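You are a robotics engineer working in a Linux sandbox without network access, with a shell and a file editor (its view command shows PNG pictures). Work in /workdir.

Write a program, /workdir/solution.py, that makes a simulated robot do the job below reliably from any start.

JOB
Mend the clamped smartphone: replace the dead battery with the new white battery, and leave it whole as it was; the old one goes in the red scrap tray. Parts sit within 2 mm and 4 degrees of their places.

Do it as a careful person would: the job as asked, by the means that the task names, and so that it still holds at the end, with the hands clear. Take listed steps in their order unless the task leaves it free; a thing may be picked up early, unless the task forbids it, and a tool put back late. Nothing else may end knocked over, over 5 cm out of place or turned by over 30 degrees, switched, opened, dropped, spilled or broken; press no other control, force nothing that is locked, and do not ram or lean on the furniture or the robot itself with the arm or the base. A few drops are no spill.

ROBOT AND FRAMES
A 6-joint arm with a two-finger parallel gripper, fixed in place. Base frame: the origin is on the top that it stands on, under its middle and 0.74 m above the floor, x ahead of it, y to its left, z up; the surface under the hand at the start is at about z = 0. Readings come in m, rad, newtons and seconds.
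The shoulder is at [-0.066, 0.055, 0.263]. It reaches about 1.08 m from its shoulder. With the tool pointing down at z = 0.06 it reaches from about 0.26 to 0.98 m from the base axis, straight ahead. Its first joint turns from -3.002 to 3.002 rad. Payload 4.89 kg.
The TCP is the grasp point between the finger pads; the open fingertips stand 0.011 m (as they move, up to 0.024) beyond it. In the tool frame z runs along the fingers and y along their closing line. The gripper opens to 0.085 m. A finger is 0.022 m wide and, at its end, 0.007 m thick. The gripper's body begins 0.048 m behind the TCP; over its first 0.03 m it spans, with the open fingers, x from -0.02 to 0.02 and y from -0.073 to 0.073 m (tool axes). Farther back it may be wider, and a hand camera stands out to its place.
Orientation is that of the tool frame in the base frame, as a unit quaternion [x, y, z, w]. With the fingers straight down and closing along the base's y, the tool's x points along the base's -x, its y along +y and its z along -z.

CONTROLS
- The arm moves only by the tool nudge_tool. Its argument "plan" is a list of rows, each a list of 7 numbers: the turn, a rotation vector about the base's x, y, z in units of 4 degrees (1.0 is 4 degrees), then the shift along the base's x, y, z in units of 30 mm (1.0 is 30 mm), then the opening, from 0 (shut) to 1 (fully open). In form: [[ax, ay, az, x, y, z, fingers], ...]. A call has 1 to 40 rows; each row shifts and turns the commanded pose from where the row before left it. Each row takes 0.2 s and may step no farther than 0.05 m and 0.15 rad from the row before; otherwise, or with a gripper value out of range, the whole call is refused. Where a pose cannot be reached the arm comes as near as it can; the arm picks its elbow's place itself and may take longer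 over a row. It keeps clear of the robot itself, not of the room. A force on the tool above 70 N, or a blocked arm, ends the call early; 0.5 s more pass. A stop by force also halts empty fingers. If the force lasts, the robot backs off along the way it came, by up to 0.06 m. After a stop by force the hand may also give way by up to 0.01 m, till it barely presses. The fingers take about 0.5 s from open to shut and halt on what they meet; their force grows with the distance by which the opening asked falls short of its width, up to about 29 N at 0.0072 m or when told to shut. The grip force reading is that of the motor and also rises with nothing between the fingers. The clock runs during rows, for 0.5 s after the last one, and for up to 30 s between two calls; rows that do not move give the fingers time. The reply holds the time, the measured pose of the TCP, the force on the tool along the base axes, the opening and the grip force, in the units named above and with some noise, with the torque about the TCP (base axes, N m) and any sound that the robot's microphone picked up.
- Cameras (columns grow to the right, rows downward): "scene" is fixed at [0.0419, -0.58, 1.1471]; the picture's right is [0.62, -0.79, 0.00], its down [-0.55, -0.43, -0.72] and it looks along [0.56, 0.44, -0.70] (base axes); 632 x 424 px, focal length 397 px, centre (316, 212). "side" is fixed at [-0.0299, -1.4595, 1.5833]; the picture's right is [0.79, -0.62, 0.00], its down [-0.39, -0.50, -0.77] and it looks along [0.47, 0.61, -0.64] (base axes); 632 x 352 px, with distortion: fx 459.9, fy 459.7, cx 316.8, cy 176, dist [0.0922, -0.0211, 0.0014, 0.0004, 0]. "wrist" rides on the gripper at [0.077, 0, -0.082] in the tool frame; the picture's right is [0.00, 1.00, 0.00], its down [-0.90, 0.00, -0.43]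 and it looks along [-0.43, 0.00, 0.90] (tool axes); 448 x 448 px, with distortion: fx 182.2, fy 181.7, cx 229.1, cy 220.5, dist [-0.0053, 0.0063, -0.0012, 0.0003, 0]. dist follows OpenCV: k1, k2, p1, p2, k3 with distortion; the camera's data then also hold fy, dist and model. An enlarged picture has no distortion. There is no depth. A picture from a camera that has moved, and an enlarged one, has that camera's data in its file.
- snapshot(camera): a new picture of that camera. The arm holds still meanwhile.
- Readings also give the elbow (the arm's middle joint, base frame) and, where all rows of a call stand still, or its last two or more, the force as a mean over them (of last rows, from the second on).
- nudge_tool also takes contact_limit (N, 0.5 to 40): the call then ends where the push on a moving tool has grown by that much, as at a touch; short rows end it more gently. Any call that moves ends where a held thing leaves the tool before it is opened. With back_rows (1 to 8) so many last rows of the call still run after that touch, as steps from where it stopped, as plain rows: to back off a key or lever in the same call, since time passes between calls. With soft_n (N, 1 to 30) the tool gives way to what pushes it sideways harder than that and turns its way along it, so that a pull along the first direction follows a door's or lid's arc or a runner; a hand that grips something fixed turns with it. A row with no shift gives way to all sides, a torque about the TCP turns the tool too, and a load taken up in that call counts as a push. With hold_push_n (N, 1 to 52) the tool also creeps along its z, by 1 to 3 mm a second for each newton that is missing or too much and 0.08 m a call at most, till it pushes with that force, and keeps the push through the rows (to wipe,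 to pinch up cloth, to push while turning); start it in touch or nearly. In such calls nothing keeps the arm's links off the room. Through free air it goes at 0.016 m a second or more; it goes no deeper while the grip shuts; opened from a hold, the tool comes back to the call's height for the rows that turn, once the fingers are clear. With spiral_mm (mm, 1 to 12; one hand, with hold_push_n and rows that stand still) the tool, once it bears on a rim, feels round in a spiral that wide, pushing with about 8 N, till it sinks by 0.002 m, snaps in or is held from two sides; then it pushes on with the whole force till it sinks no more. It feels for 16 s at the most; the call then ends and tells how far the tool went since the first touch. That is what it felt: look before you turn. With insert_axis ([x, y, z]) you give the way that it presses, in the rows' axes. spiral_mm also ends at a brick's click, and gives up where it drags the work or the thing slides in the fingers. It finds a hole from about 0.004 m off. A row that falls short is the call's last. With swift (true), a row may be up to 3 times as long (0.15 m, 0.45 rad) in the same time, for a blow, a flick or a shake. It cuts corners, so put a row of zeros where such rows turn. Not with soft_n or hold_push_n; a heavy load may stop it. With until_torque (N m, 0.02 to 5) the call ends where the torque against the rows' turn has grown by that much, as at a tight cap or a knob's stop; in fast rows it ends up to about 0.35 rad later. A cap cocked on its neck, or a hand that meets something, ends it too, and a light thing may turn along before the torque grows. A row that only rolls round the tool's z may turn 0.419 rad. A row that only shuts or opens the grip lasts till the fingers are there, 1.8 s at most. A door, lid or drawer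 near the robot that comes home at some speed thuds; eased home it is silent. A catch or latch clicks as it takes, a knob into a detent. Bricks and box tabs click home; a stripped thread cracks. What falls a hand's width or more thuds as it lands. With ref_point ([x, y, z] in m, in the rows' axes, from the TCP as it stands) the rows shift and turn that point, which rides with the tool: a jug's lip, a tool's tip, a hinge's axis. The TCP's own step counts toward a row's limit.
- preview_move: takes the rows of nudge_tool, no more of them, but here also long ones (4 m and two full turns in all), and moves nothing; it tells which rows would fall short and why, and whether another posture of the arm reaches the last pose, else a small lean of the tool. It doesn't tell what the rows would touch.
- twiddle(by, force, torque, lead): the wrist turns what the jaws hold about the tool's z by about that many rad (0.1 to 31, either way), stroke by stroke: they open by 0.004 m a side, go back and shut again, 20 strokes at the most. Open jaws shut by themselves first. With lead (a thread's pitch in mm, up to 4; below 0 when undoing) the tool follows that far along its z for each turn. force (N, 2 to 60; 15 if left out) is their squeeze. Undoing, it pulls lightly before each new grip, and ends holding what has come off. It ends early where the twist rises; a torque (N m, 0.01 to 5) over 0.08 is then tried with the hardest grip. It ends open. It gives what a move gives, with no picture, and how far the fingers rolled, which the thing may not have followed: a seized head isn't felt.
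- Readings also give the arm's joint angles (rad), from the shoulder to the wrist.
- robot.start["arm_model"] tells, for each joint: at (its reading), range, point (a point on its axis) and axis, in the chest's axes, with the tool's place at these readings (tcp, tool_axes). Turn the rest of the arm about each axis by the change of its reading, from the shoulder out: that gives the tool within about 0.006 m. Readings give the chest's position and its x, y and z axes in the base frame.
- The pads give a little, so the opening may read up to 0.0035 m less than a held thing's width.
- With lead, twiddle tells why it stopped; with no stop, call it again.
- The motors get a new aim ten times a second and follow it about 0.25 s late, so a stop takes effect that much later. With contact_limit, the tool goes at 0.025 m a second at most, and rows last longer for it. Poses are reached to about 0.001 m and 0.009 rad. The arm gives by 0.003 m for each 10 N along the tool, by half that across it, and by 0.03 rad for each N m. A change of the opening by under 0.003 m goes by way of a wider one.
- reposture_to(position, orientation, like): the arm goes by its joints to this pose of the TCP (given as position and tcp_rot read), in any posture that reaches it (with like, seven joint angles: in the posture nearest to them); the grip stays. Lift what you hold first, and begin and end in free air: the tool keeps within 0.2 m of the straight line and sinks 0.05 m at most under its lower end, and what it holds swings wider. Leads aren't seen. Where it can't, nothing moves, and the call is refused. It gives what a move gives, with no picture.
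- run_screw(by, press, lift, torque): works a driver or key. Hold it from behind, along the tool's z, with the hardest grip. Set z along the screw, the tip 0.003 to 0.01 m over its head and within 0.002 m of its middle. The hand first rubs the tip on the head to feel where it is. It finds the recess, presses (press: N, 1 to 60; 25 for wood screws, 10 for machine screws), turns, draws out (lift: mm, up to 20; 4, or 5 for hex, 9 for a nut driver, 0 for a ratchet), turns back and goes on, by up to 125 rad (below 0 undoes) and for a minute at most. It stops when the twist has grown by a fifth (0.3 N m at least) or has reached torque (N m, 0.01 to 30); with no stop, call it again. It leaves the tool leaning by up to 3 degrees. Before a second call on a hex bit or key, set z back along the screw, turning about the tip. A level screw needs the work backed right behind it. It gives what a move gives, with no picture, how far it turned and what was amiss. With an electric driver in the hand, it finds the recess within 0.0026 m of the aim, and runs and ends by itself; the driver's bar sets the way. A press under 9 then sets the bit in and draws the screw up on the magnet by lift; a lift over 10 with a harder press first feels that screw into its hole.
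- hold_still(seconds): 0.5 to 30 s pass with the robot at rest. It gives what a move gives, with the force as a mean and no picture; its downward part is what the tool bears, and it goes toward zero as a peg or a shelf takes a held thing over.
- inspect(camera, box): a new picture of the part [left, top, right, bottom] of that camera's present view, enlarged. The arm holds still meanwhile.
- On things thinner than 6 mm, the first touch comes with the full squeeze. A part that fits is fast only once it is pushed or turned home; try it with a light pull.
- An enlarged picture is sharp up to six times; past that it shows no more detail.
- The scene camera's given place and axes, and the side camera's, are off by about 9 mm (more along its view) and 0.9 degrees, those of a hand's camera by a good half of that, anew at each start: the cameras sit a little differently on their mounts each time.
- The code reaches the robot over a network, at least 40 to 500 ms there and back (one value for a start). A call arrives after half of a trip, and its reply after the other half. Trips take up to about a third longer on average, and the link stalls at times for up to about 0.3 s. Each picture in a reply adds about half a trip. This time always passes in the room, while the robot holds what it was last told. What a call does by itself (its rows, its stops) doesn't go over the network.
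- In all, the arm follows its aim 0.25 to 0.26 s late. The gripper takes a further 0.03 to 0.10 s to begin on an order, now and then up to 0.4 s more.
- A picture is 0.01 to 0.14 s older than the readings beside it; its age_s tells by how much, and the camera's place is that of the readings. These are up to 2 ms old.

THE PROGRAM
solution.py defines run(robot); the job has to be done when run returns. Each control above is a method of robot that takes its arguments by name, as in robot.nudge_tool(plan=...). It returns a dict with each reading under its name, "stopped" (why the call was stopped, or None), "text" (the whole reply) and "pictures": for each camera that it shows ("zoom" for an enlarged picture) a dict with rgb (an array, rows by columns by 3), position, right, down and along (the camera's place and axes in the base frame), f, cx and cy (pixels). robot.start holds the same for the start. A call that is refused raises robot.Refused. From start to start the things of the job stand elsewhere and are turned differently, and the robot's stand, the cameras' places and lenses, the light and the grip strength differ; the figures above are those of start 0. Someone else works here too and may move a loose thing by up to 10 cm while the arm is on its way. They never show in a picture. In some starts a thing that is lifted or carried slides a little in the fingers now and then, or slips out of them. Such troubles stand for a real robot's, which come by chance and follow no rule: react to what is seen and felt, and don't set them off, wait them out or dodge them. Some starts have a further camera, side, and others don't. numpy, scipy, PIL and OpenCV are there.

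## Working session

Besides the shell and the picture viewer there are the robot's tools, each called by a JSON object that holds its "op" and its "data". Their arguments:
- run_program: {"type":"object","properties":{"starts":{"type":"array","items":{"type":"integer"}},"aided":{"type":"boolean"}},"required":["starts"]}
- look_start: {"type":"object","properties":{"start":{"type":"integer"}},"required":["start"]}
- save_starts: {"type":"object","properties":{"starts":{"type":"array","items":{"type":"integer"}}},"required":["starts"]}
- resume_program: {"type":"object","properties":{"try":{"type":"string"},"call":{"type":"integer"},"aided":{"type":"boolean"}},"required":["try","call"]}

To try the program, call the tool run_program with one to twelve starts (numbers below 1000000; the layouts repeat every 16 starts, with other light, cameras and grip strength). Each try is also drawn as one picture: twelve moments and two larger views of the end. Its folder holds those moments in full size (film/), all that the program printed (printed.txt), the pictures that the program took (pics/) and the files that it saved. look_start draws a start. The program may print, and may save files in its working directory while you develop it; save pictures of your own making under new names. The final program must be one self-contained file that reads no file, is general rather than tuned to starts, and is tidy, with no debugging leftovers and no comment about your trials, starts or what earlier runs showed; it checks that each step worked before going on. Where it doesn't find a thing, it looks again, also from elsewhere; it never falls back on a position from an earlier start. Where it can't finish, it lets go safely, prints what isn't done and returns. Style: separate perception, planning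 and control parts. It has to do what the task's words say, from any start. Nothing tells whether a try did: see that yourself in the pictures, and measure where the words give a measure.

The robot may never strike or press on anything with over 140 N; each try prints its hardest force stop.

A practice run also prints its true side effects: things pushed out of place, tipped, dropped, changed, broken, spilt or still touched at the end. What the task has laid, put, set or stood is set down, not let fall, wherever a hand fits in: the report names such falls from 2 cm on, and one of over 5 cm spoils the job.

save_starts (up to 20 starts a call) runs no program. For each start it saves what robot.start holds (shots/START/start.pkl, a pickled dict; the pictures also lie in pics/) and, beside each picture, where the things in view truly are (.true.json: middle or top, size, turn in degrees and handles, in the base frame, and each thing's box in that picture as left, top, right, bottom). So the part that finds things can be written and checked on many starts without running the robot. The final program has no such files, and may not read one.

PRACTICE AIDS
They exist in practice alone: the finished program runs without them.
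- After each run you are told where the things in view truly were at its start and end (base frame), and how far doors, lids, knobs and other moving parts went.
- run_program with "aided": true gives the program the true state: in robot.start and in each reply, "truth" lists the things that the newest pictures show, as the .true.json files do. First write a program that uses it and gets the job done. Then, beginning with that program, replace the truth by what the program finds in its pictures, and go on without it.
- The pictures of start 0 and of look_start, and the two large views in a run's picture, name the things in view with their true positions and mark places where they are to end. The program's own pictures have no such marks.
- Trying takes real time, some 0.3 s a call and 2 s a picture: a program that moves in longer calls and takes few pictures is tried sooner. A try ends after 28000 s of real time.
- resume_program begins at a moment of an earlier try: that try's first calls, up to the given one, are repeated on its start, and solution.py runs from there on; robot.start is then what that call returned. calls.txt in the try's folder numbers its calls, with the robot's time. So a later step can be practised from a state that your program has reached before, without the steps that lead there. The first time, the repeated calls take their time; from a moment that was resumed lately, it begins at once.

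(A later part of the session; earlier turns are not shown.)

View /tmp/m1.png

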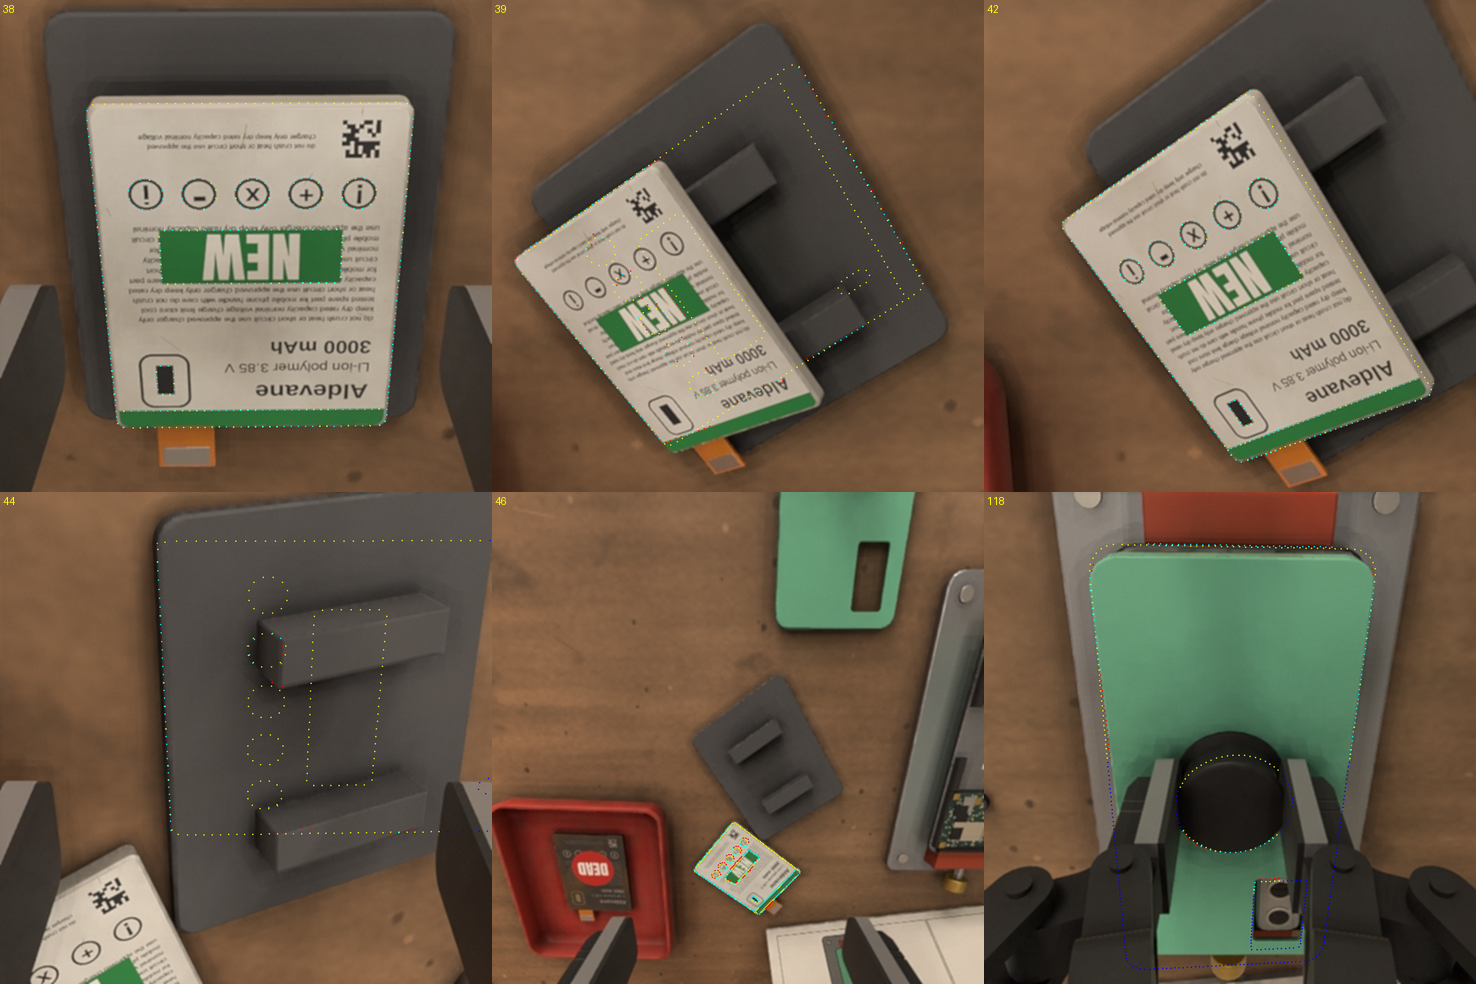

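View /tmp/m.png

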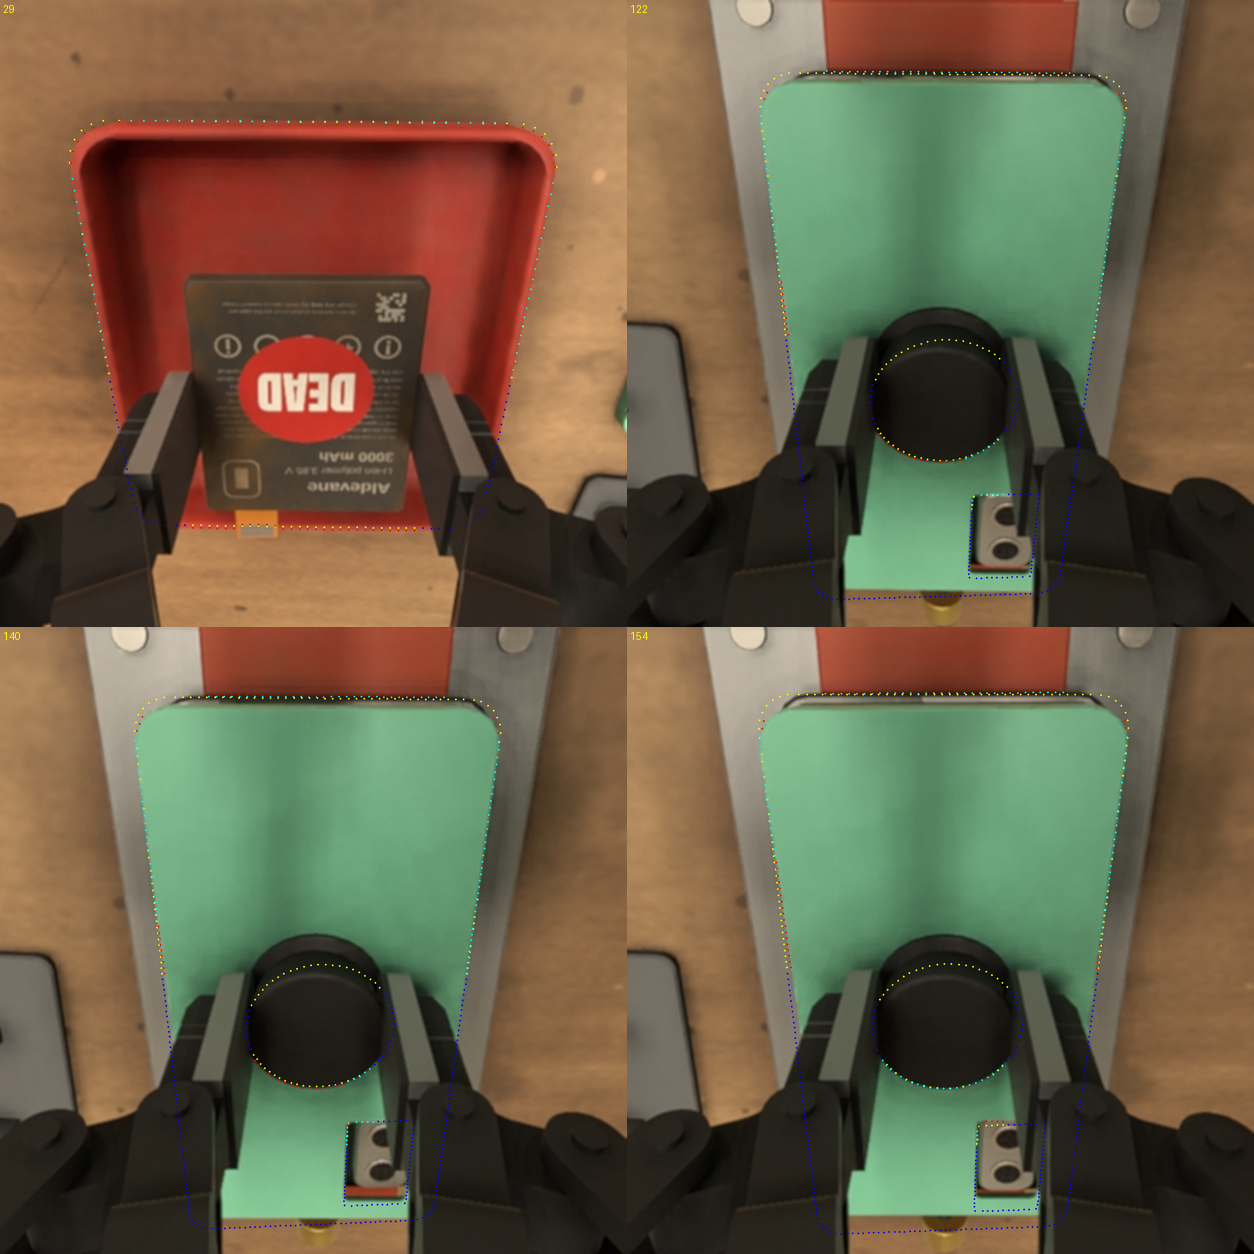

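```bash
cd /workdir; awk '$2>168 && $2<194' runs/017_start1/calls.txt; cat > solution.py <<'E'
def run(robot):
    s=robot.start
    print({k:v for k,v in s.items() if k in('position','tcp_rot','opening','force','stopped')})
    for i in range(1):
        robot.inspect(camera='wrist',box=[84,120,364,400])
        r=robot.hold_still(seconds=0.5); print(r['text']); print([t for t in r['truth'] if 'batt' in t['name']])
E
```

```text
105 169.4 s nudge_tool
106 169.5 s inspect
107 171.8 s nudge_tool
108 174.1 s nudge_tool
109 174.2 s inspect
110 175.5 s nudge_tool
111 176.7 s nudge_tool
112 177.9 s nudge_tool
113 179.1 s nudge_tool
114 180.4 s nudge_tool
115 181.6 s nudge_tool
116 182.8 s nudge_tool
117 184.0 s nudge_tool
118 187.8 s nudge_tool
119 189.4 s nudge_tool
120 191.4 s nudge_tool
121 192.8 s nudge_tool
```

```bash
cd /workdir; ls; ls dev dev/src; wc -l dev/src/*; cat dev/build.sh; cat solution.py | head -50
```

```text
dev
pics
runs
shots
solution.py
start0
dev:
ba.pkl
ba.py
ba2.py
ba3.pkl
ba3.py
base.py
build.sh
e1.py
e10.py
e11.py
e2.py
e3.py
e4.py
e5.py
e6.py
e7.py
e8.py
e9.py
kin.py
m1.png
m2.png
montage.py
ortho.py
src
sv.py
t1.py
t2.py
t3.py
tp.py
v.png
vis.py

dev/src:
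a_head.py
b_parts.py
c_percep.py
d_plan.py
e_control.py
f_job.py
x1.py
z_debug.py
   82 dev/src/a_head.py
  113 dev/src/b_parts.py
  243 dev/src/c_percep.py
  124 dev/src/d_plan.py
  108 dev/src/e_control.py
  265 dev/src/f_job.py
   29 dev/src/x1.py
   42 dev/src/z_debug.py
 1006 total
#!/bin/bash
# usage: build.sh [extra files in src...]
cd /workdir/dev/src
cat a_head.py b_parts.py c_percep.py d_plan.py e_control.py f_job.py "$@" > /workdir/solution.py
python3 -c "import ast;ast.parse(open('/workdir/solution.py').read())" && wc -l /workdir/solution.py
def run(robot):
    s=robot.start
    print({k:v for k,v in s.items() if k in('position','tcp_rot','opening','force','stopped')})
    for i in range(1):
        robot.inspect(camera='wrist',box=[84,120,364,400])
        r=robot.hold_still(seconds=0.5); print(r['text']); print([t for t in r['truth'] if 'batt' in t['name']])
```

```bash
cd /workdir/dev/src; cat a_head.py b_parts.py c_percep.py
```

```text
"""Replace the dead battery of a clamped smartphone.

The program finds the phone, calibrates the hand camera on it, takes off the back cover and the camera
cover plate, puts the dead battery in the scrap tray, and fits the new battery, the plate and the cover.

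Poses are 4 x 4 matrices. Lengths are in metres, except in the drawings of the parts, which are in mm.
A part's frame lies at the middle of its top face, with y toward the phone's camera end and z up.
"""
import re
from dataclasses import dataclass

import cv2
import numpy as np
from numpy.linalg import inv, norm
from scipy.spatial.transform import Rotation

MM = 0.001
DEG = np.pi / 180


class Unfinished(Exception):
    """The job cannot go on."""


class Retry(Exception):
    """This attempt at a step failed; the step begins again with a new look."""


# ---------------------------------------------------------------------------------------------------------------
# Geometry
# ---------------------------------------------------------------------------------------------------------------

def pose(position=(0, 0, 0), rotvec=(0, 0, 0)):
    matrix = np.eye(4)
    matrix[:3, :3] = Rotation.from_rotvec(rotvec).as_matrix()
    matrix[:3, 3] = position
    return matrix


def flat_pose(position, yaw):
    return pose(position, (0, 0, yaw))


def twist(vector):
    return pose(vector[:3], vector[3:])


def apply(frame, points):
    return np.asarray(points, float) @ frame[:3, :3].T + frame[:3, 3]


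def rotvec_of(frame):
    return Rotation.from_matrix(frame[:3, :3]).as_rotvec()


def yaw_of(frame):
    return np.arctan2(frame[1, 0] - frame[0, 1], frame[0, 0] + frame[1, 1])


def tilt_of(frame):
    return np.arccos(np.clip(abs(frame[2, 2]), 0, 1))


def wrap(angle):
    return (angle + np.pi) % (2 * np.pi) - np.pi


def at_height(frame, z):
    moved = frame.copy()
    moved[2, 3] = z
    return moved


def raised(frame, rise):
    return at_height(frame, frame[2, 3] + rise)


def gap(a, b):
    """Distance and angle between two poses."""
    return norm(a[:3, 3] - b[:3, 3]), norm(rotvec_of(inv(a) @ b))


# ---------------------------------------------------------------------------------------------------------------
# The parts
# ---------------------------------------------------------------------------------------------------------------

BRIGHTER, DARKER = (0.58, 0.58, 0.58), (-0.58, -0.58, -0.58)
GREENER, REDDER, WARMER = (-0.8, 0.8, 0.0), (0.8, -0.8, 0.0), (0.8, 0.0, -0.8)


@dataclass(frozen=True)
class Outline:
    """A rounded rectangle on a part, in mm.

    contrast tells how its inside differs from its outside, and wall how far the part drops around it.
    A faint outline shows only against some backgrounds, so it serves to refine a pose but not to find one.
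    """
    x: float
    y: float
    z: float
    width: float
    length: float
    radius: float
    contrast: tuple
    wall: float = 0.0
    sides: tuple = (0, 1, 2, 3)
    faint: bool = False

    def trace(self, spacing):
        """Points and outward normals along the chosen sides (0: +x, 1: +y, 2: -x, 3: -y)."""
        straight = (self.width / 2 - self.radius, self.length / 2 - self.radius)
        for side in self.sides:
            normal = np.array([np.cos(side * np.pi / 2), np.sin(side * np.pi / 2)])
            along = np.array([-normal[1], normal[0]])
            out, half = straight[side % 2], straight[1 - side % 2]
            middle = np.array([self.x, self.y]) + normal * out
            count = int(2 * half / spacing)
            for offset in (np.arange(count) - (count - 1) / 2) * spacing:
                yield middle + normal * self.radius + along * offset, normal
            count = round(np.pi / 2 * self.radius / spacing)
            for k in range(count):
                angle = (k + 0.5) / count * np.pi / 2
                outward = normal * np.cos(angle) + along * np.sin(angle)
                yield middle + along * half + outward * self.radius, outward


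def circle(x, y, z, diameter, contrast, wall=0.0):
    return Outline(x, y, z, diameter, diameter, diameter / 2, contrast, wall)


class Drawing:
    """The edges by which a part is known, as points in its frame."""

    def __init__(self, *outlines, spacing=1.5):
        rows = np.array([[*point, outline.z, *normal, 0, outline.wall, *outline.contrast, outline.faint]
                         for outline in outlines for point, normal in outline.trace(spacing)])
        self.points, self.normals = rows[:, :3] * MM, rows[:, 3:6]
        self.wall, self.contrast, self.bold = rows[:, 6] * MM, rows[:, 7:10], rows[:, 10] == 0
        self.radius = norm(self.points[:, :2], axis=1).max()


@dataclass(frozen=True, eq=False)
class Part:
    name: str
    size: tuple
    drawing: Drawing
    grip_point: tuple = None
    grip_width: float = None
    seat: tuple = None


BATTERY_SIZE = (56 * MM, 72 * MM, 5 * MM)
BATTERY_GRIP = (0, 0, -3.3 * MM)
BATTERY_SEAT = (0, -11.2 * MM, -1.8 * MM)
BATTERY_RINGS = (-19.4, -9.85, -0.3, 9.2, 18.7)

COVER = Part(
    "back cover", (72 * MM, 148 * MM, 7 * MM),
    Drawing(Outline(0, 0, 0, 72, 148, 7, GREENER, wall=7),
            circle(0, -8, 14.9, 31.8, REDDER, wall=15),
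            Outline(-18, 50, 0.3, 18.2, 32.4, 1, REDDER)),
    grip_point=(0, -8 * MM, 3.5 * MM), grip_width=32 * MM, seat=(0, 0, 0))

PLATE = Part(
    "camera cover plate", (62 * MM, 42 * MM, 1.2 * MM),
    Drawing(Outline(0, 0, 0, 62, 42, 3.5, DARKER, wall=1.2, faint=True),
            Outline(21.5, -4, 0.6, 7, 20, 0, BRIGHTER),
            Outline(-18, 2.1, 5.3, 16, 29.8, 4, BRIGHTER, wall=5.3),
            circle(-18, 9, 6.6, 7.8, DARKER),
            circle(-18, -5, 6.6, 7.8, DARKER), spacing=1.0),
    grip_point=(-18 * MM, 2 * MM, 1.0 * MM), grip_width=16 * MM, seat=(0, 48 * MM, -1.6 * MM))

NEW_BATTERY = Part(
    "new battery", BATTERY_SIZE,
    Drawing(Outline(0, 0, 0, 56, 72, 2, BRIGHTER, wall=5),
            Outline(0, 33.2, 0.5, 54, 4.4, 0, GREENER, sides=(3,)),
            Outline(0, -5.8, 0.6, 33.7, 11.6, 0, GREENER),
            Outline(17.3, 23, 0.7, 3.4, 7.3, 0, DARKER),
            *(circle(x, -19, 0.7, 6.2, DARKER) for x in BATTERY_RINGS)),
    grip_point=BATTERY_GRIP, grip_width=56 * MM, seat=BATTERY_SEAT)

DEAD_BATTERY = Part(
    "dead battery", BATTERY_SIZE,
    Drawing(Outline(0, -5.6, 0.6, 33.6, 31.3, 15.6, REDDER),
            Outline(0, 0, 0, 55, 71, 2, WARMER, wall=5, faint=True),
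            Outline(0, -5.6, 0.6, 24, 11.5, 0, BRIGHTER, sides=(2,)),
            Outline(17.3, 23, 0.7, 3.4, 7.3, 0, BRIGHTER),
            *(circle(x, -19, 0.7, 6.2, BRIGHTER) for x in (BATTERY_RINGS[0], BATTERY_RINGS[-1])), spacing=1.0),
    grip_point=BATTERY_GRIP, grip_width=56 * MM, seat=BATTERY_SEAT)

TRAY = Part("scrap tray", (125 * MM, 140 * MM, 24 * MM), Drawing(Outline(0, 0, 0, 125, 140, 12, REDDER), spacing=3))

PHONE_TOP = 32 * MM


# ---------------------------------------------------------------------------------------------------------------
# Perception
# ---------------------------------------------------------------------------------------------------------------

SEARCH_CELL = 2 * MM
FREELY, LEVEL, LEVEL_AT_HEIGHT = (0, 1, 2, 3, 4, 5), (0, 1, 2, 5), (0, 1, 5)


def fingertip_reach(opening):
    """How far the fingertips stand beyond the TCP."""
    return np.interp(opening / MM, (20, 35, 45, 55.3, 62.4, 70, 85), (24.1, 23.1, 21.6, 19.9, 18.6, 16.5, 10.9)) * MM


def camera_pose(picture):
    axes = np.column_stack([picture["right"], picture["down"], picture["along"]])
    return pose(picture["position"], Rotation.from_matrix(axes).as_rotvec())


class View:
    """A picture with its camera's pose. For the hand camera, tool and opening tell what the gripper hides."""

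    def __init__(self, picture, camera=None, tool=None, opening=None):
        self.rgb = np.asarray(picture["rgb"], np.float32)
        self.focal = float(picture["f"])
        self.centre = np.array([picture["cx"], picture["cy"]], float)
        self.camera = camera_pose(picture) if camera is None else camera
        self.tool, self.opening = tool, opening

    def project(self, points, camera=None):
        camera = self.camera if camera is None else camera
        local = (points - camera[:3, 3]) @ camera[:3, :3]
        return local[..., :2] / np.maximum(local[..., 2:], MM) * self.focal + self.centre

    def point_at(self, pixel, z):
        ray = self.camera[:3, :3] @ np.append((np.asarray(pixel) - self.centre) / self.focal, 1)
        return self.camera[:3, 3] + ray * (z - self.camera[2, 3]) / min(ray[2], -0.01)

    def pixel_size(self, point):
        return norm(point - self.camera[:3, 3]) / self.focal

    def sample(self, pixels, rgb=None):
        pixels = np.asarray(pixels, np.float32)
        return cv2.remap(self.rgb if rgb is None else rgb, pixels[..., 0], pixels[..., 1], cv2.INTER_CUBIC,
                         borderMode=cv2.BORDER_REPLICATE)

    def shows(self, points):
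        pixels = self.project(points)
        shown = ((pixels > 3) & (pixels < np.array(self.rgb.shape[1::-1]) - 4)).all(-1)
        return shown if self.tool is None else shown & ~self._behind_gripper(points)

    def _behind_gripper(self, points):
        to_tool = inv(self.tool)
        points, eye = apply(to_tool, points), apply(to_tool, self.camera[:3, 3])
        tip = fingertip_reach(self.opening)
        hidden = np.zeros(points.shape[:-1], bool)
        for x in (13 * MM, 4 * MM, -4 * MM, -13 * MM):
            share = (eye[0] - x) / np.maximum(eye[0] - points[..., 0], eye[0] - x)
            side = abs(eye[1] + share * (points[..., 1] - eye[1])) - self.opening / 2
            above_tip = tip + 2 * MM - (eye[2] + share * (points[..., 2] - eye[2]))
            thickness = np.interp(above_tip, (8 * MM, 10 * MM, 35 * MM, 60 * MM), (10 * MM, 20 * MM, 24 * MM, 70 * MM))
            finger = (above_tip > 0) & (side > -2 * MM) & (side < thickness)
            palm = (above_tip > 55 * MM) & (side < thickness)
            hidden |= (points[..., 0] < 13 * MM) & (finger | palm)
        return hidden

    def laid_on(self, plane, radius, cell):
        """The picture laid on a frame's xy plane: its colours, which cells it shows, and the cells' places."""
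        offsets = np.arange(-round(radius / cell), round(radius / cell) + 1) * cell
        x, y = np.meshgrid(offsets, offsets)
        places = apply(plane, np.stack([x, y, np.zeros_like(x)], -1))
        smooth = cv2.GaussianBlur(self.rgb, (0, 0), max(0.4 * cell / self.pixel_size(plane[:3, 3]), 0.3))
        return np.maximum(self.sample(self.project(places), smooth), 0), self.shows(places), places


class Matches:
    """The picture's edges that lie next to those of a drawing at a given pose."""

    def __init__(self, view, drawing, frame, reach):
        points, clear = self._clear_edges(view, drawing, frame)
        world, normals = apply(frame, points), drawing.normals @ frame[:3, :3].T
        clear &= view.shows(world) & (drawing.bold | (reach < 1))
        pixels = view.project(world)
        tangent = view.project(world + np.cross(frame[:3, 2], normals) * MM) - pixels
        across = tangent[:, ::-1] * (1, -1) / np.maximum(norm(tangent, axis=1, keepdims=True), 1e-9)
        per_mm = np.sum((view.project(world + normals * MM) - pixels) * across, axis=1)
        across, per_mm = across * np.sign(per_mm)[:, None], np.maximum(abs(per_mm), 1e-3)
        span = np.clip(reach * np.median(per_mm), 2.0, 40.0)
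        shift, found = self._steepest_step(view, pixels, across, tangent, drawing.contrast, span)
        found &= clear
        self.view, self.bold = view, drawing.bold[found]
        self.expected = max(np.sum(clear & drawing.bold), 0.3 * np.sum(drawing.bold))
        self.points, self.pixels = points[found], (pixels + across * shift[:, None])[found]
        self.across = (across / per_mm[:, None])[found]
        self.tolerance = max(0.3, 0.6 / np.median(per_mm))

    @staticmethod
    def _clear_edges(view, drawing, frame):
        """An edge whose side wall faces the camera counts only where that wall looks thin."""
        sight = apply(inv(frame), view.camera[:3, 3]) - drawing.points
        wall_width = drawing.wall * np.sum(sight * drawing.normals, axis=1) / np.maximum(sight[:, 2], MM)
        points = drawing.points.copy()
        points[:, 2] -= np.where(wall_width > 0, drawing.wall / 2, 0)
        return points, wall_width < 1.2 * MM

    @staticmethod
    def _steepest_step(view, pixels, across, tangent, contrast, span):
        steps = np.arange(-np.ceil(span) - 2, np.ceil(span) + 2.1, 0.5)
        lines = pixels[:, None] + across[:, None] * steps[:, None]
        profile = np.mean([view.sample(lines + tangent[:, None] * s) for s in (-0.4, 0, 0.4)], axis=0)
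        level = cv2.GaussianBlur(np.einsum("ijk,ik->ij", profile, contrast).astype(np.float32), (9, 1), 1.4)
        fall = level[:, :-2] - level[:, 2:]
        before, here, after, steps = fall[:, :-2], fall[:, 1:-1], fall[:, 2:], steps[2:-2]
        peaks = np.where((here >= before) & (here > after), here, 0)
        best = (np.sqrt(np.maximum(peaks, 0)) * np.exp(-0.5 * (steps / span) ** 2)).argmax(1)
        pick = np.arange(len(pixels)), best
        bend = np.minimum(before[pick] - 2 * here[pick] + after[pick], -1e-6)
        return steps[best] + 0.25 * (before[pick] - after[pick]) / bend, peaks[pick] > 3

    def misfit(self, frame, camera=None):
        """How far each edge of the picture lies from the drawing's, in mm."""
        return np.sum((self.view.project(apply(frame, self.points), camera) - self.pixels) * self.across, axis=1)


def robust_solve(misfit, damping, scale, rounds=4):
    """The parameters, near zero, that make misfit small, with little weight on misfits well over scale."""
    x = np.zeros(len(damping))
    for _ in range(rounds):
        error = misfit(x)
        slope = np.column_stack([(misfit(x + step) - error) / 1e-6 for step in np.eye(len(x)) * 1e-6])
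        weighted = slope / (1 + (error[:, None] / scale) ** 2)
        x -= np.linalg.solve(weighted.T @ slope + np.diag(damping ** 2), weighted.T @ error + damping ** 2 * x)
    return x


@dataclass
class Sighting:
    """A part's pose, the share of its visible edges that agree with it, and the matched edges."""
    pose: np.ndarray
    quality: float
    matches: Matches


def fit(view, drawing, frame, freedom=FREELY, reaches=(4, 3, 2, 1.2, 0.8, 0.6)):
    """Move a drawing from a rough pose till its edges lie on the picture's."""
    basis = np.eye(6)[:, freedom]
    for reach in reaches:
        matches = Matches(view, drawing, frame, reach)
        if len(matches.points) < 20:
            return Sighting(frame, 0.0, matches)
        damping = reach * np.array([40, 40, 120, 15, 15, 3.0]) @ basis
        step = robust_solve(lambda x: matches.misfit(frame @ twist(basis @ x)), damping,
                            max(0.25 * reach, 0.4 * matches.tolerance), rounds=3)
        frame = frame @ twist(basis @ step)
    agreeing = matches.bold & (abs(matches.misfit(frame)) < matches.tolerance)
    return Sighting(frame, agreeing.sum() / matches.expected, matches)


def edge_responses(colours, shown, contrasts):
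    """For each contrast and each of 16 directions, a map of how clearly such an edge runs through a cell."""
    valid = cv2.erode(shown.astype(np.uint8), np.ones((3, 3), np.uint8))
    responses = []
    for contrast in contrasts:
        level = np.log(colours + 25) @ contrast.astype(np.float32)
        dx, dy = cv2.Sobel(level, -1, 1, 0) / 8, cv2.Sobel(level, -1, 0, 1) / 8
        weight = valid / (np.hypot(dx, dy) + 0.08)
        dx, dy = (cv2.GaussianBlur(d * weight, (0, 0), 0.8) for d in (dx, dy))
        responses.append([(-dx * np.cos(a) - dy * np.sin(a)).astype(np.float32) for a in np.arange(16) * np.pi / 8])
    return responses


def rough_poses(view, drawing, plane, radius):
    """For each turn of a drawing within a plane, the pose at which its edges lie best on the picture's, scored."""
    chosen = np.flatnonzero(drawing.bold)[::max(1, drawing.bold.sum() // 100)]
    points, normals = drawing.points[chosen], drawing.normals[chosen]
    contrasts, kinds = np.unique(drawing.contrast[chosen], axis=0, return_inverse=True)
    margin = int((drawing.radius + 10 * MM) / SEARCH_CELL)
    colours, shown, places = view.laid_on(plane, radius + margin * SEARCH_CELL, SEARCH_CELL)
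    responses = edge_responses(colours, shown, contrasts)
    size = len(places) - 2 * margin
    eye = apply(inv(plane), view.camera[:3, 3])
    parallax = -points[:, 2:] * eye[:2] / max(eye[2], 0.05)
    for yaw in np.arange(0, 360, 6) * DEG:
        turned = flat_pose((0, 0, 0), yaw)
        cells = np.round((apply(turned, points)[:, :2] + parallax) / SEARCH_CELL).astype(int) + margin
        directions = np.round((np.arctan2(normals[:, 1], normals[:, 0]) + yaw) * 8 / np.pi).astype(int) % 16
        score = np.zeros((size, size), np.float32)
        for (column, row), kind, direction in zip(np.clip(cells, 0, 2 * margin), kinds.ravel(), directions):
            score += responses[kind][direction][row:row + size, column:column + size]
        row, column = np.unravel_index(score.argmax(), score.shape)
        yield score[row, column], pose(places[row + margin, column + margin], rotvec_of(plane @ turned))


def search(view, drawing, planes, radius, freedom=FREELY):
    """The best sighting of a drawing in any of the planes, within radius of that plane's origin."""
    candidates = [candidate for plane in planes for candidate in rough_poses(view, drawing, plane, radius)]
    distinct = []
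    for _, frame in sorted(candidates, key=lambda candidate: -candidate[0]):
        if all(distance > 10 * MM or angle > 10 * DEG for distance, angle in (gap(frame, other) for other in distinct)):
            distinct.append(frame)
            if len(distinct) == 6:
                break
    return max((fit(view, drawing, frame, freedom) for frame in distinct), key=lambda sighting: sighting.quality)


def calibrate(sightings, mount):
    """The hand camera's true pose on the tool and the phone's pose, from several sightings of the closed phone."""
    phone = flat_pose((*sightings[0].pose[:2, 3], PHONE_TOP), yaw_of(sightings[0].pose))

    def adjusted(x):
        return mount @ twist(x[:6]), phone @ flat_pose((x[6], x[7], 0), x[8])

    def misfit(x):
        new_mount, new_phone = adjusted(x)
        return np.concatenate([s.matches.misfit(new_phone, s.matches.view.tool @ new_mount) for s in sightings])

    for scale in (10, 0.4):
        mount, phone = adjusted(robust_solve(misfit, np.array([10, 10, 10, 10, 10, 10, 1, 1, 1.0]), scale, rounds=6))
    return mount, phone, np.median(abs(misfit(np.zeros(9))))


def bare_bench(view, plane, radius, cell):
    """A map, in a frame's xy plane, of where the picture shows the bench's bare wood."""
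    colours, shown, places = view.laid_on(plane, radius, cell)
    level = np.log(cv2.medianBlur(colours, 3) + 10)
    look = np.dstack([level[..., 0] - level[..., 1], level[..., 1] - level[..., 2], level.mean(-1)])
    near = shown & (norm(places - plane[:3, 3], axis=-1) < radius / 2)
    return shown & (abs(look - np.median(look[near], axis=0)) < (0.13, 0.15, 0.7)).all(-1), places


def green_spots(view):
    """Where on the bench the green patches of a picture would lie, the largest first."""
    red, green, blue = cv2.split(view.rgb + 10)
    mask = (green > 1.15 * red) & (green > 0.97 * blue) & (green > 45)
    count, _, stats, centres = cv2.connectedComponentsWithStats(mask.astype(np.uint8))
    spots = []
    for k in range(1, count):
        point = view.point_at(centres[k], PHONE_TOP)
        area = stats[k, cv2.CC_STAT_AREA] * view.pixel_size(point) ** 2
        if 0.15 < norm(point[:2]) < 1.0 and area > 4e-4:
            spots.append((area, point))
    return [point for _, point in sorted(spots, key=lambda spot: -spot[0])]
```

```bash
cd /workdir/dev/src; cat d_plan.py e_control.py
```

```text
# ---------------------------------------------------------------------------------------------------------------
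# Planning
# ---------------------------------------------------------------------------------------------------------------

# The fingers point down and close across a part, with the hand camera over the part's -y end.
HAND_ON_PART = flat_pose((0, 0, 0), 90 * DEG) @ pose(rotvec=(0, np.pi, 0))
OVER_LEAFLET, OVERVIEW_HEIGHT, TRAVEL_HEIGHT, CARRY_HEIGHT = 0.31, 0.22, 0.10, 42 * MM
LEAFLET_LINE = 0.09
ROBOT_CLEARANCE = 0.36
FINGER_WIDTH, FINGER_GAP = 22 * MM, 30 * MM
MAP_CELL = 4 * MM


def hand_at(frame, offset=(0, 0, 0), yaw=0.0, pitch=0.0):
    """The tool's pose at an offset in a frame, set as for gripping a part that lies like that frame."""
    return frame @ flat_pose(offset, yaw) @ pose(rotvec=(pitch, 0, 0)) @ HAND_ON_PART


def corners(part, frame, margin=0.0):
    width, length, thickness = part.size
    return apply(frame, [(i * (width / 2 + margin), j * (length / 2 + margin), z)
                         for i in (-1, 1) for j in (-1, 1) for z in (0, -thickness)])


def levelled(frame):
    return flat_pose(frame[:3, 3], yaw_of(frame))


def level_planes(point, heights):
    return [pose((point[0], point[1], z)) for z in heights]


def leaning_planes(point):
    return [pose((point[0], point[1], z), lean * np.array([np.cos(way), np.sin(way), 0]))
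            for z, lean in ((15 * MM, 20 * DEG), (35 * MM, 20 * DEG), (22 * MM, 42 * DEG))
            for way in np.arange(0, 360, 45) * DEG]


class Bench:
    """Plans poses and paths. Its frame lies on the bench under the phone, with y toward the leaflet."""

    def __init__(self, phone):
        self.phone = phone
        self.frame = at_height(phone, 0)

    def local(self, point):
        return apply(inv(self.frame), point)

    def seat(self, part):
        return self.phone @ pose(part.seat)

    def overview(self, x=0.10, y=-0.06):
        return hand_at(self.frame, (x, y, OVERVIEW_HEIGHT))

    def way_in(self, tool):
        """Waypoints from the start to the overview, over the leaflet if the hand begins behind its foot."""
        start, goal = self.local(tool[:3, 3]), self.overview()
        if start[1] < 0.03:
            return [goal]
        share = (start[1] - 0.03) / (start[1] - self.local(goal[:3, 3])[1])
        high = at_height(tool, max(tool[2, 3], OVER_LEAFLET))
        clear = high.copy()
        clear[:2, 3] += share * (goal[:2, 3] - tool[:2, 3])
        return [high, clear, goal]

    def calibration_poses(self):
        return [hand_at(self.frame, offset, yaw * DEG, pitch * DEG) for offset, yaw, pitch in (
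            ((0.0, 0.04, 0.13), 0, 0), ((0.05, 0.02, 0.11), 0, 0), ((0.03, 0.02, 0.11), -55, 0),
            ((0.0, 0.0, 0.11), 0, -15), ((-0.03, 0.02, 0.11), 55, 0), ((-0.03, -0.01, 0.15), 0, 0),
            ((0.0, 0.05, 0.10), 0, 0))]

    def vantage(self, point, height, ahead=0.03):
        """A pose from which the hand camera sees a point of the bench clear of the fingers."""
        x, y, _ = self.local(point)
        return hand_at(self.frame, (x, min(y + ahead, LEAFLET_LINE), height))

    def is_off_phone(self, part, frame):
        local = self.local(corners(part, frame))[:, :2]
        return (local.min(0) > (0.05, 0.09)).any() or (local.max(0) < (-0.05, -0.09)).any()

    def grip(self, part, frame, attempt):
        """The tool's pose for gripping a part. A battery in the phone is taken at the gaps in the phone's walls."""
        frame = levelled(frame) if tilt_of(frame) < 2.5 * DEG else frame
        x, y, z = part.grip_point
        if part.size == BATTERY_SIZE:
            if not self.is_off_phone(part, frame) and corners(part, frame)[:, 2].min() < PHONE_TOP - 2.5 * MM:
                y = apply(inv(frame), self.seat(part)[:3, 3])[1]
            uphill = 1 if frame[2, 1] >= 0 else -1
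            y = np.clip(y + uphill * (0, 0, 15 * MM, -15 * MM, 25 * MM)[attempt % 5], -25 * MM, 25 * MM)
        return hand_at(frame, (x, y, z + fingertip_reach(part.grip_width)))

    def parking_spots(self, part, view):
        """Poses for a part on bare bench within easy reach, nearest to the phone first."""
        bare, places = bare_bench(view, self.frame @ pose((0.05, -0.12, 0)), 0.36, MAP_CELL)
        columns, rows = (int((side + 0.05) / MAP_CELL) | 1 for side in part.size[:2])
        roomy = cv2.erode(bare.astype(np.uint8), np.ones((rows, columns), np.uint8), borderValue=0) > 0
        places = places[roomy]
        places = places[(norm(places, axis=1) > ROBOT_CLEARANCE) & (self.local(places)[:, 1] < 0)]
        spots = []
        while len(places) and len(spots) < 3:
            place = places[norm(places - self.frame[:3, 3], axis=1).argmin()]
            spots.append(flat_pose((*place[:2], part.size[2]), yaw_of(self.frame)))
            places = places[norm(places - place, axis=1) > 0.1]
        return spots

    def in_tray(self, tray):
        """The dead battery's pose in the middle of the tray."""
        turn = wrap(2 * (yaw_of(tray) - yaw_of(self.frame))) / 2
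        return flat_pose((*tray[:2, 3], 8 * MM), yaw_of(self.frame) + turn) @ pose((0, -6 * MM, 0))


def carried(part, held, tool):
    """The tool's pose moved up or down so that the held part just clears everything on the bench."""
    return raised(tool, CARRY_HEIGHT - corners(part, tool @ held)[:, 2].min())


def held_well(part, held):
    """Whether the part can go into its seat as it lies in the fingers."""
    tips = apply(inv(held), [(side * FINGER_WIDTH / 2, 0, fingertip_reach(part.grip_width)) for side in (-1, 1)])
    if part.size == BATTERY_SIZE and (abs(tips[:, 1]).max() > FINGER_GAP / 2 - MM or tips[:, 2].min() < -5.2 * MM):
        return False
    return tilt_of(held) < 8 * DEG


# ---------------------------------------------------------------------------------------------------------------
# Control
# ---------------------------------------------------------------------------------------------------------------

ROW_TURN, ROW_SHIFT, FULL_OPENING = 4 * DEG, 30 * MM, 85 * MM
TOUCH_FORCE = 3.0


class Arm:
    """Moves the tool and keeps its latest readings."""

    def __init__(self, robot):
        self.robot = robot
        self.asked_opening = min(robot.start["opening"], FULL_OPENING)
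        self.sounds = []
        self._read(robot.start)

    def _read(self, reply):
        self.tool = pose(reply["position"], Rotation.from_quat(reply["tcp_rot"]).as_rotvec())
        self.opening, self.stopped = reply["opening"], reply["stopped"]
        self.force = np.array(reply.get("mean force", reply["force"]))
        for line in re.findall(r"heard: (.*)", reply["text"]):
            self.sounds += re.findall(r"\w+", line)

    def step(self, shift=(0, 0, 0), turn=(0, 0, 0), stride=0.04, rest=2, **options):
        """Shift and turn the tool in rows of at most stride, then let it settle. True unless it was stopped."""
        count = int(np.ceil(max(norm(shift) / stride, norm(turn) / 0.12)))
        fingers = self.asked_opening / FULL_OPENING
        row = np.concatenate([np.divide(turn, ROW_TURN), np.divide(shift, ROW_SHIFT)]) / max(count, 1)
        rows = [[*row.tolist(), fingers]] * count + [[0.0] * 6 + [fingers]] * rest
        for first in range(0, len(rows), 40):
            self._read(self.robot.nudge_tool(plan=rows[first:first + 40], **options))
            if self.stopped:
                return False
        return True

    def move(self, target, **options):
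        return self.step(target[:3, 3] - self.tool[:3, 3], rotvec_of(target @ inv(self.tool)), **options)

    def go(self, target, **options):
        """A move through free air, which has to arrive."""
        if not self.move(target, **options):
            raise Retry(f"a move was stopped: {self.stopped}")
        if gap(self.tool, target)[0] > 15 * MM:
            raise Retry("a pose was out of reach")

    def align(self, target, tolerance=0.35 * MM):
        """Correct the tool's pose till it lies at the target as closely as the arm allows."""
        for _ in range(8):
            distance, angle = gap(self.tool, target)
            if norm((self.tool - target)[:2, 3]) < tolerance and distance < 2 * tolerance and angle < 0.3 * DEG:
                return
            self.go(target, stride=0.01)

    def travel(self, target):
        """Go to a pose by way of a height at which the fingers clear the things on the bench."""
        if self.tool[2, 3] < TRAVEL_HEIGHT - 5 * MM:
            self.go(at_height(self.tool, TRAVEL_HEIGHT), stride=0.02, rest=0)
        self.go(at_height(target, max(target[2, 3], TRAVEL_HEIGHT)), rest=3)

    def feel(self, target):
        """Creep toward a pose. True if something was touched on the way."""
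        if self.move(target, stride=MM, rest=1, contact_limit=TOUCH_FORCE):
            return False
        if "left the tool" in self.stopped:
            raise Retry("it slipped out of the fingers")
        return True

    def unload(self):
        """Give way to the forces on the tool, so that nothing springs when the fingers open."""
        for _ in range(4):
            self.step(rest=3)
            if norm(self.force) < 3:
                return
            self.step(self.force * (0.1 * MM, 0.1 * MM, 0.2 * MM), rest=1)

    def set_fingers(self, opening):
        self.asked_opening = opening
        self.step(rest=3)


class HandCamera:
    """Takes enlarged pictures with the wrist camera and tells where they were taken from."""

    def __init__(self, robot, arm):
        self.robot, self.arm = robot, arm
        self.lens = View(robot.start["pictures"]["wrist"])
        self.stated_mount = self.mount = inv(arm.tool) @ self.lens.camera

    def view(self, points=None):
        """A view that takes in the points, or the camera's whole field."""
        pixels = None if points is None else self.lens.project(points, self.arm.tool @ self.mount)
        picture = enlarged(self.robot, "wrist", self.lens, pixels)
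        tool = camera_pose(picture) @ inv(self.stated_mount)
        tool[:3, 3] = self.arm.tool[:3, 3]
        return View(picture, tool @ self.mount, tool, self.arm.opening)


def enlarged(robot, camera, whole, pixels=None):
    """An enlarged picture of the square, within a camera's whole view, that holds the pixels."""
    size = np.array(whole.rgb.shape[1::-1])
    pixels = np.clip([(0, 0), size] if pixels is None else pixels, 0, size)
    half = np.clip(np.ptp(pixels, axis=0).max() / 2, 30, size.min() / 2)
    middle = np.clip((pixels.min(0) + pixels.max(0)) / 2, half, size - half)
    box = [int(value) for value in (*(middle - half), *(middle + half))]
    return robot.inspect(camera=camera, box=box)["pictures"]["zoom"]
```

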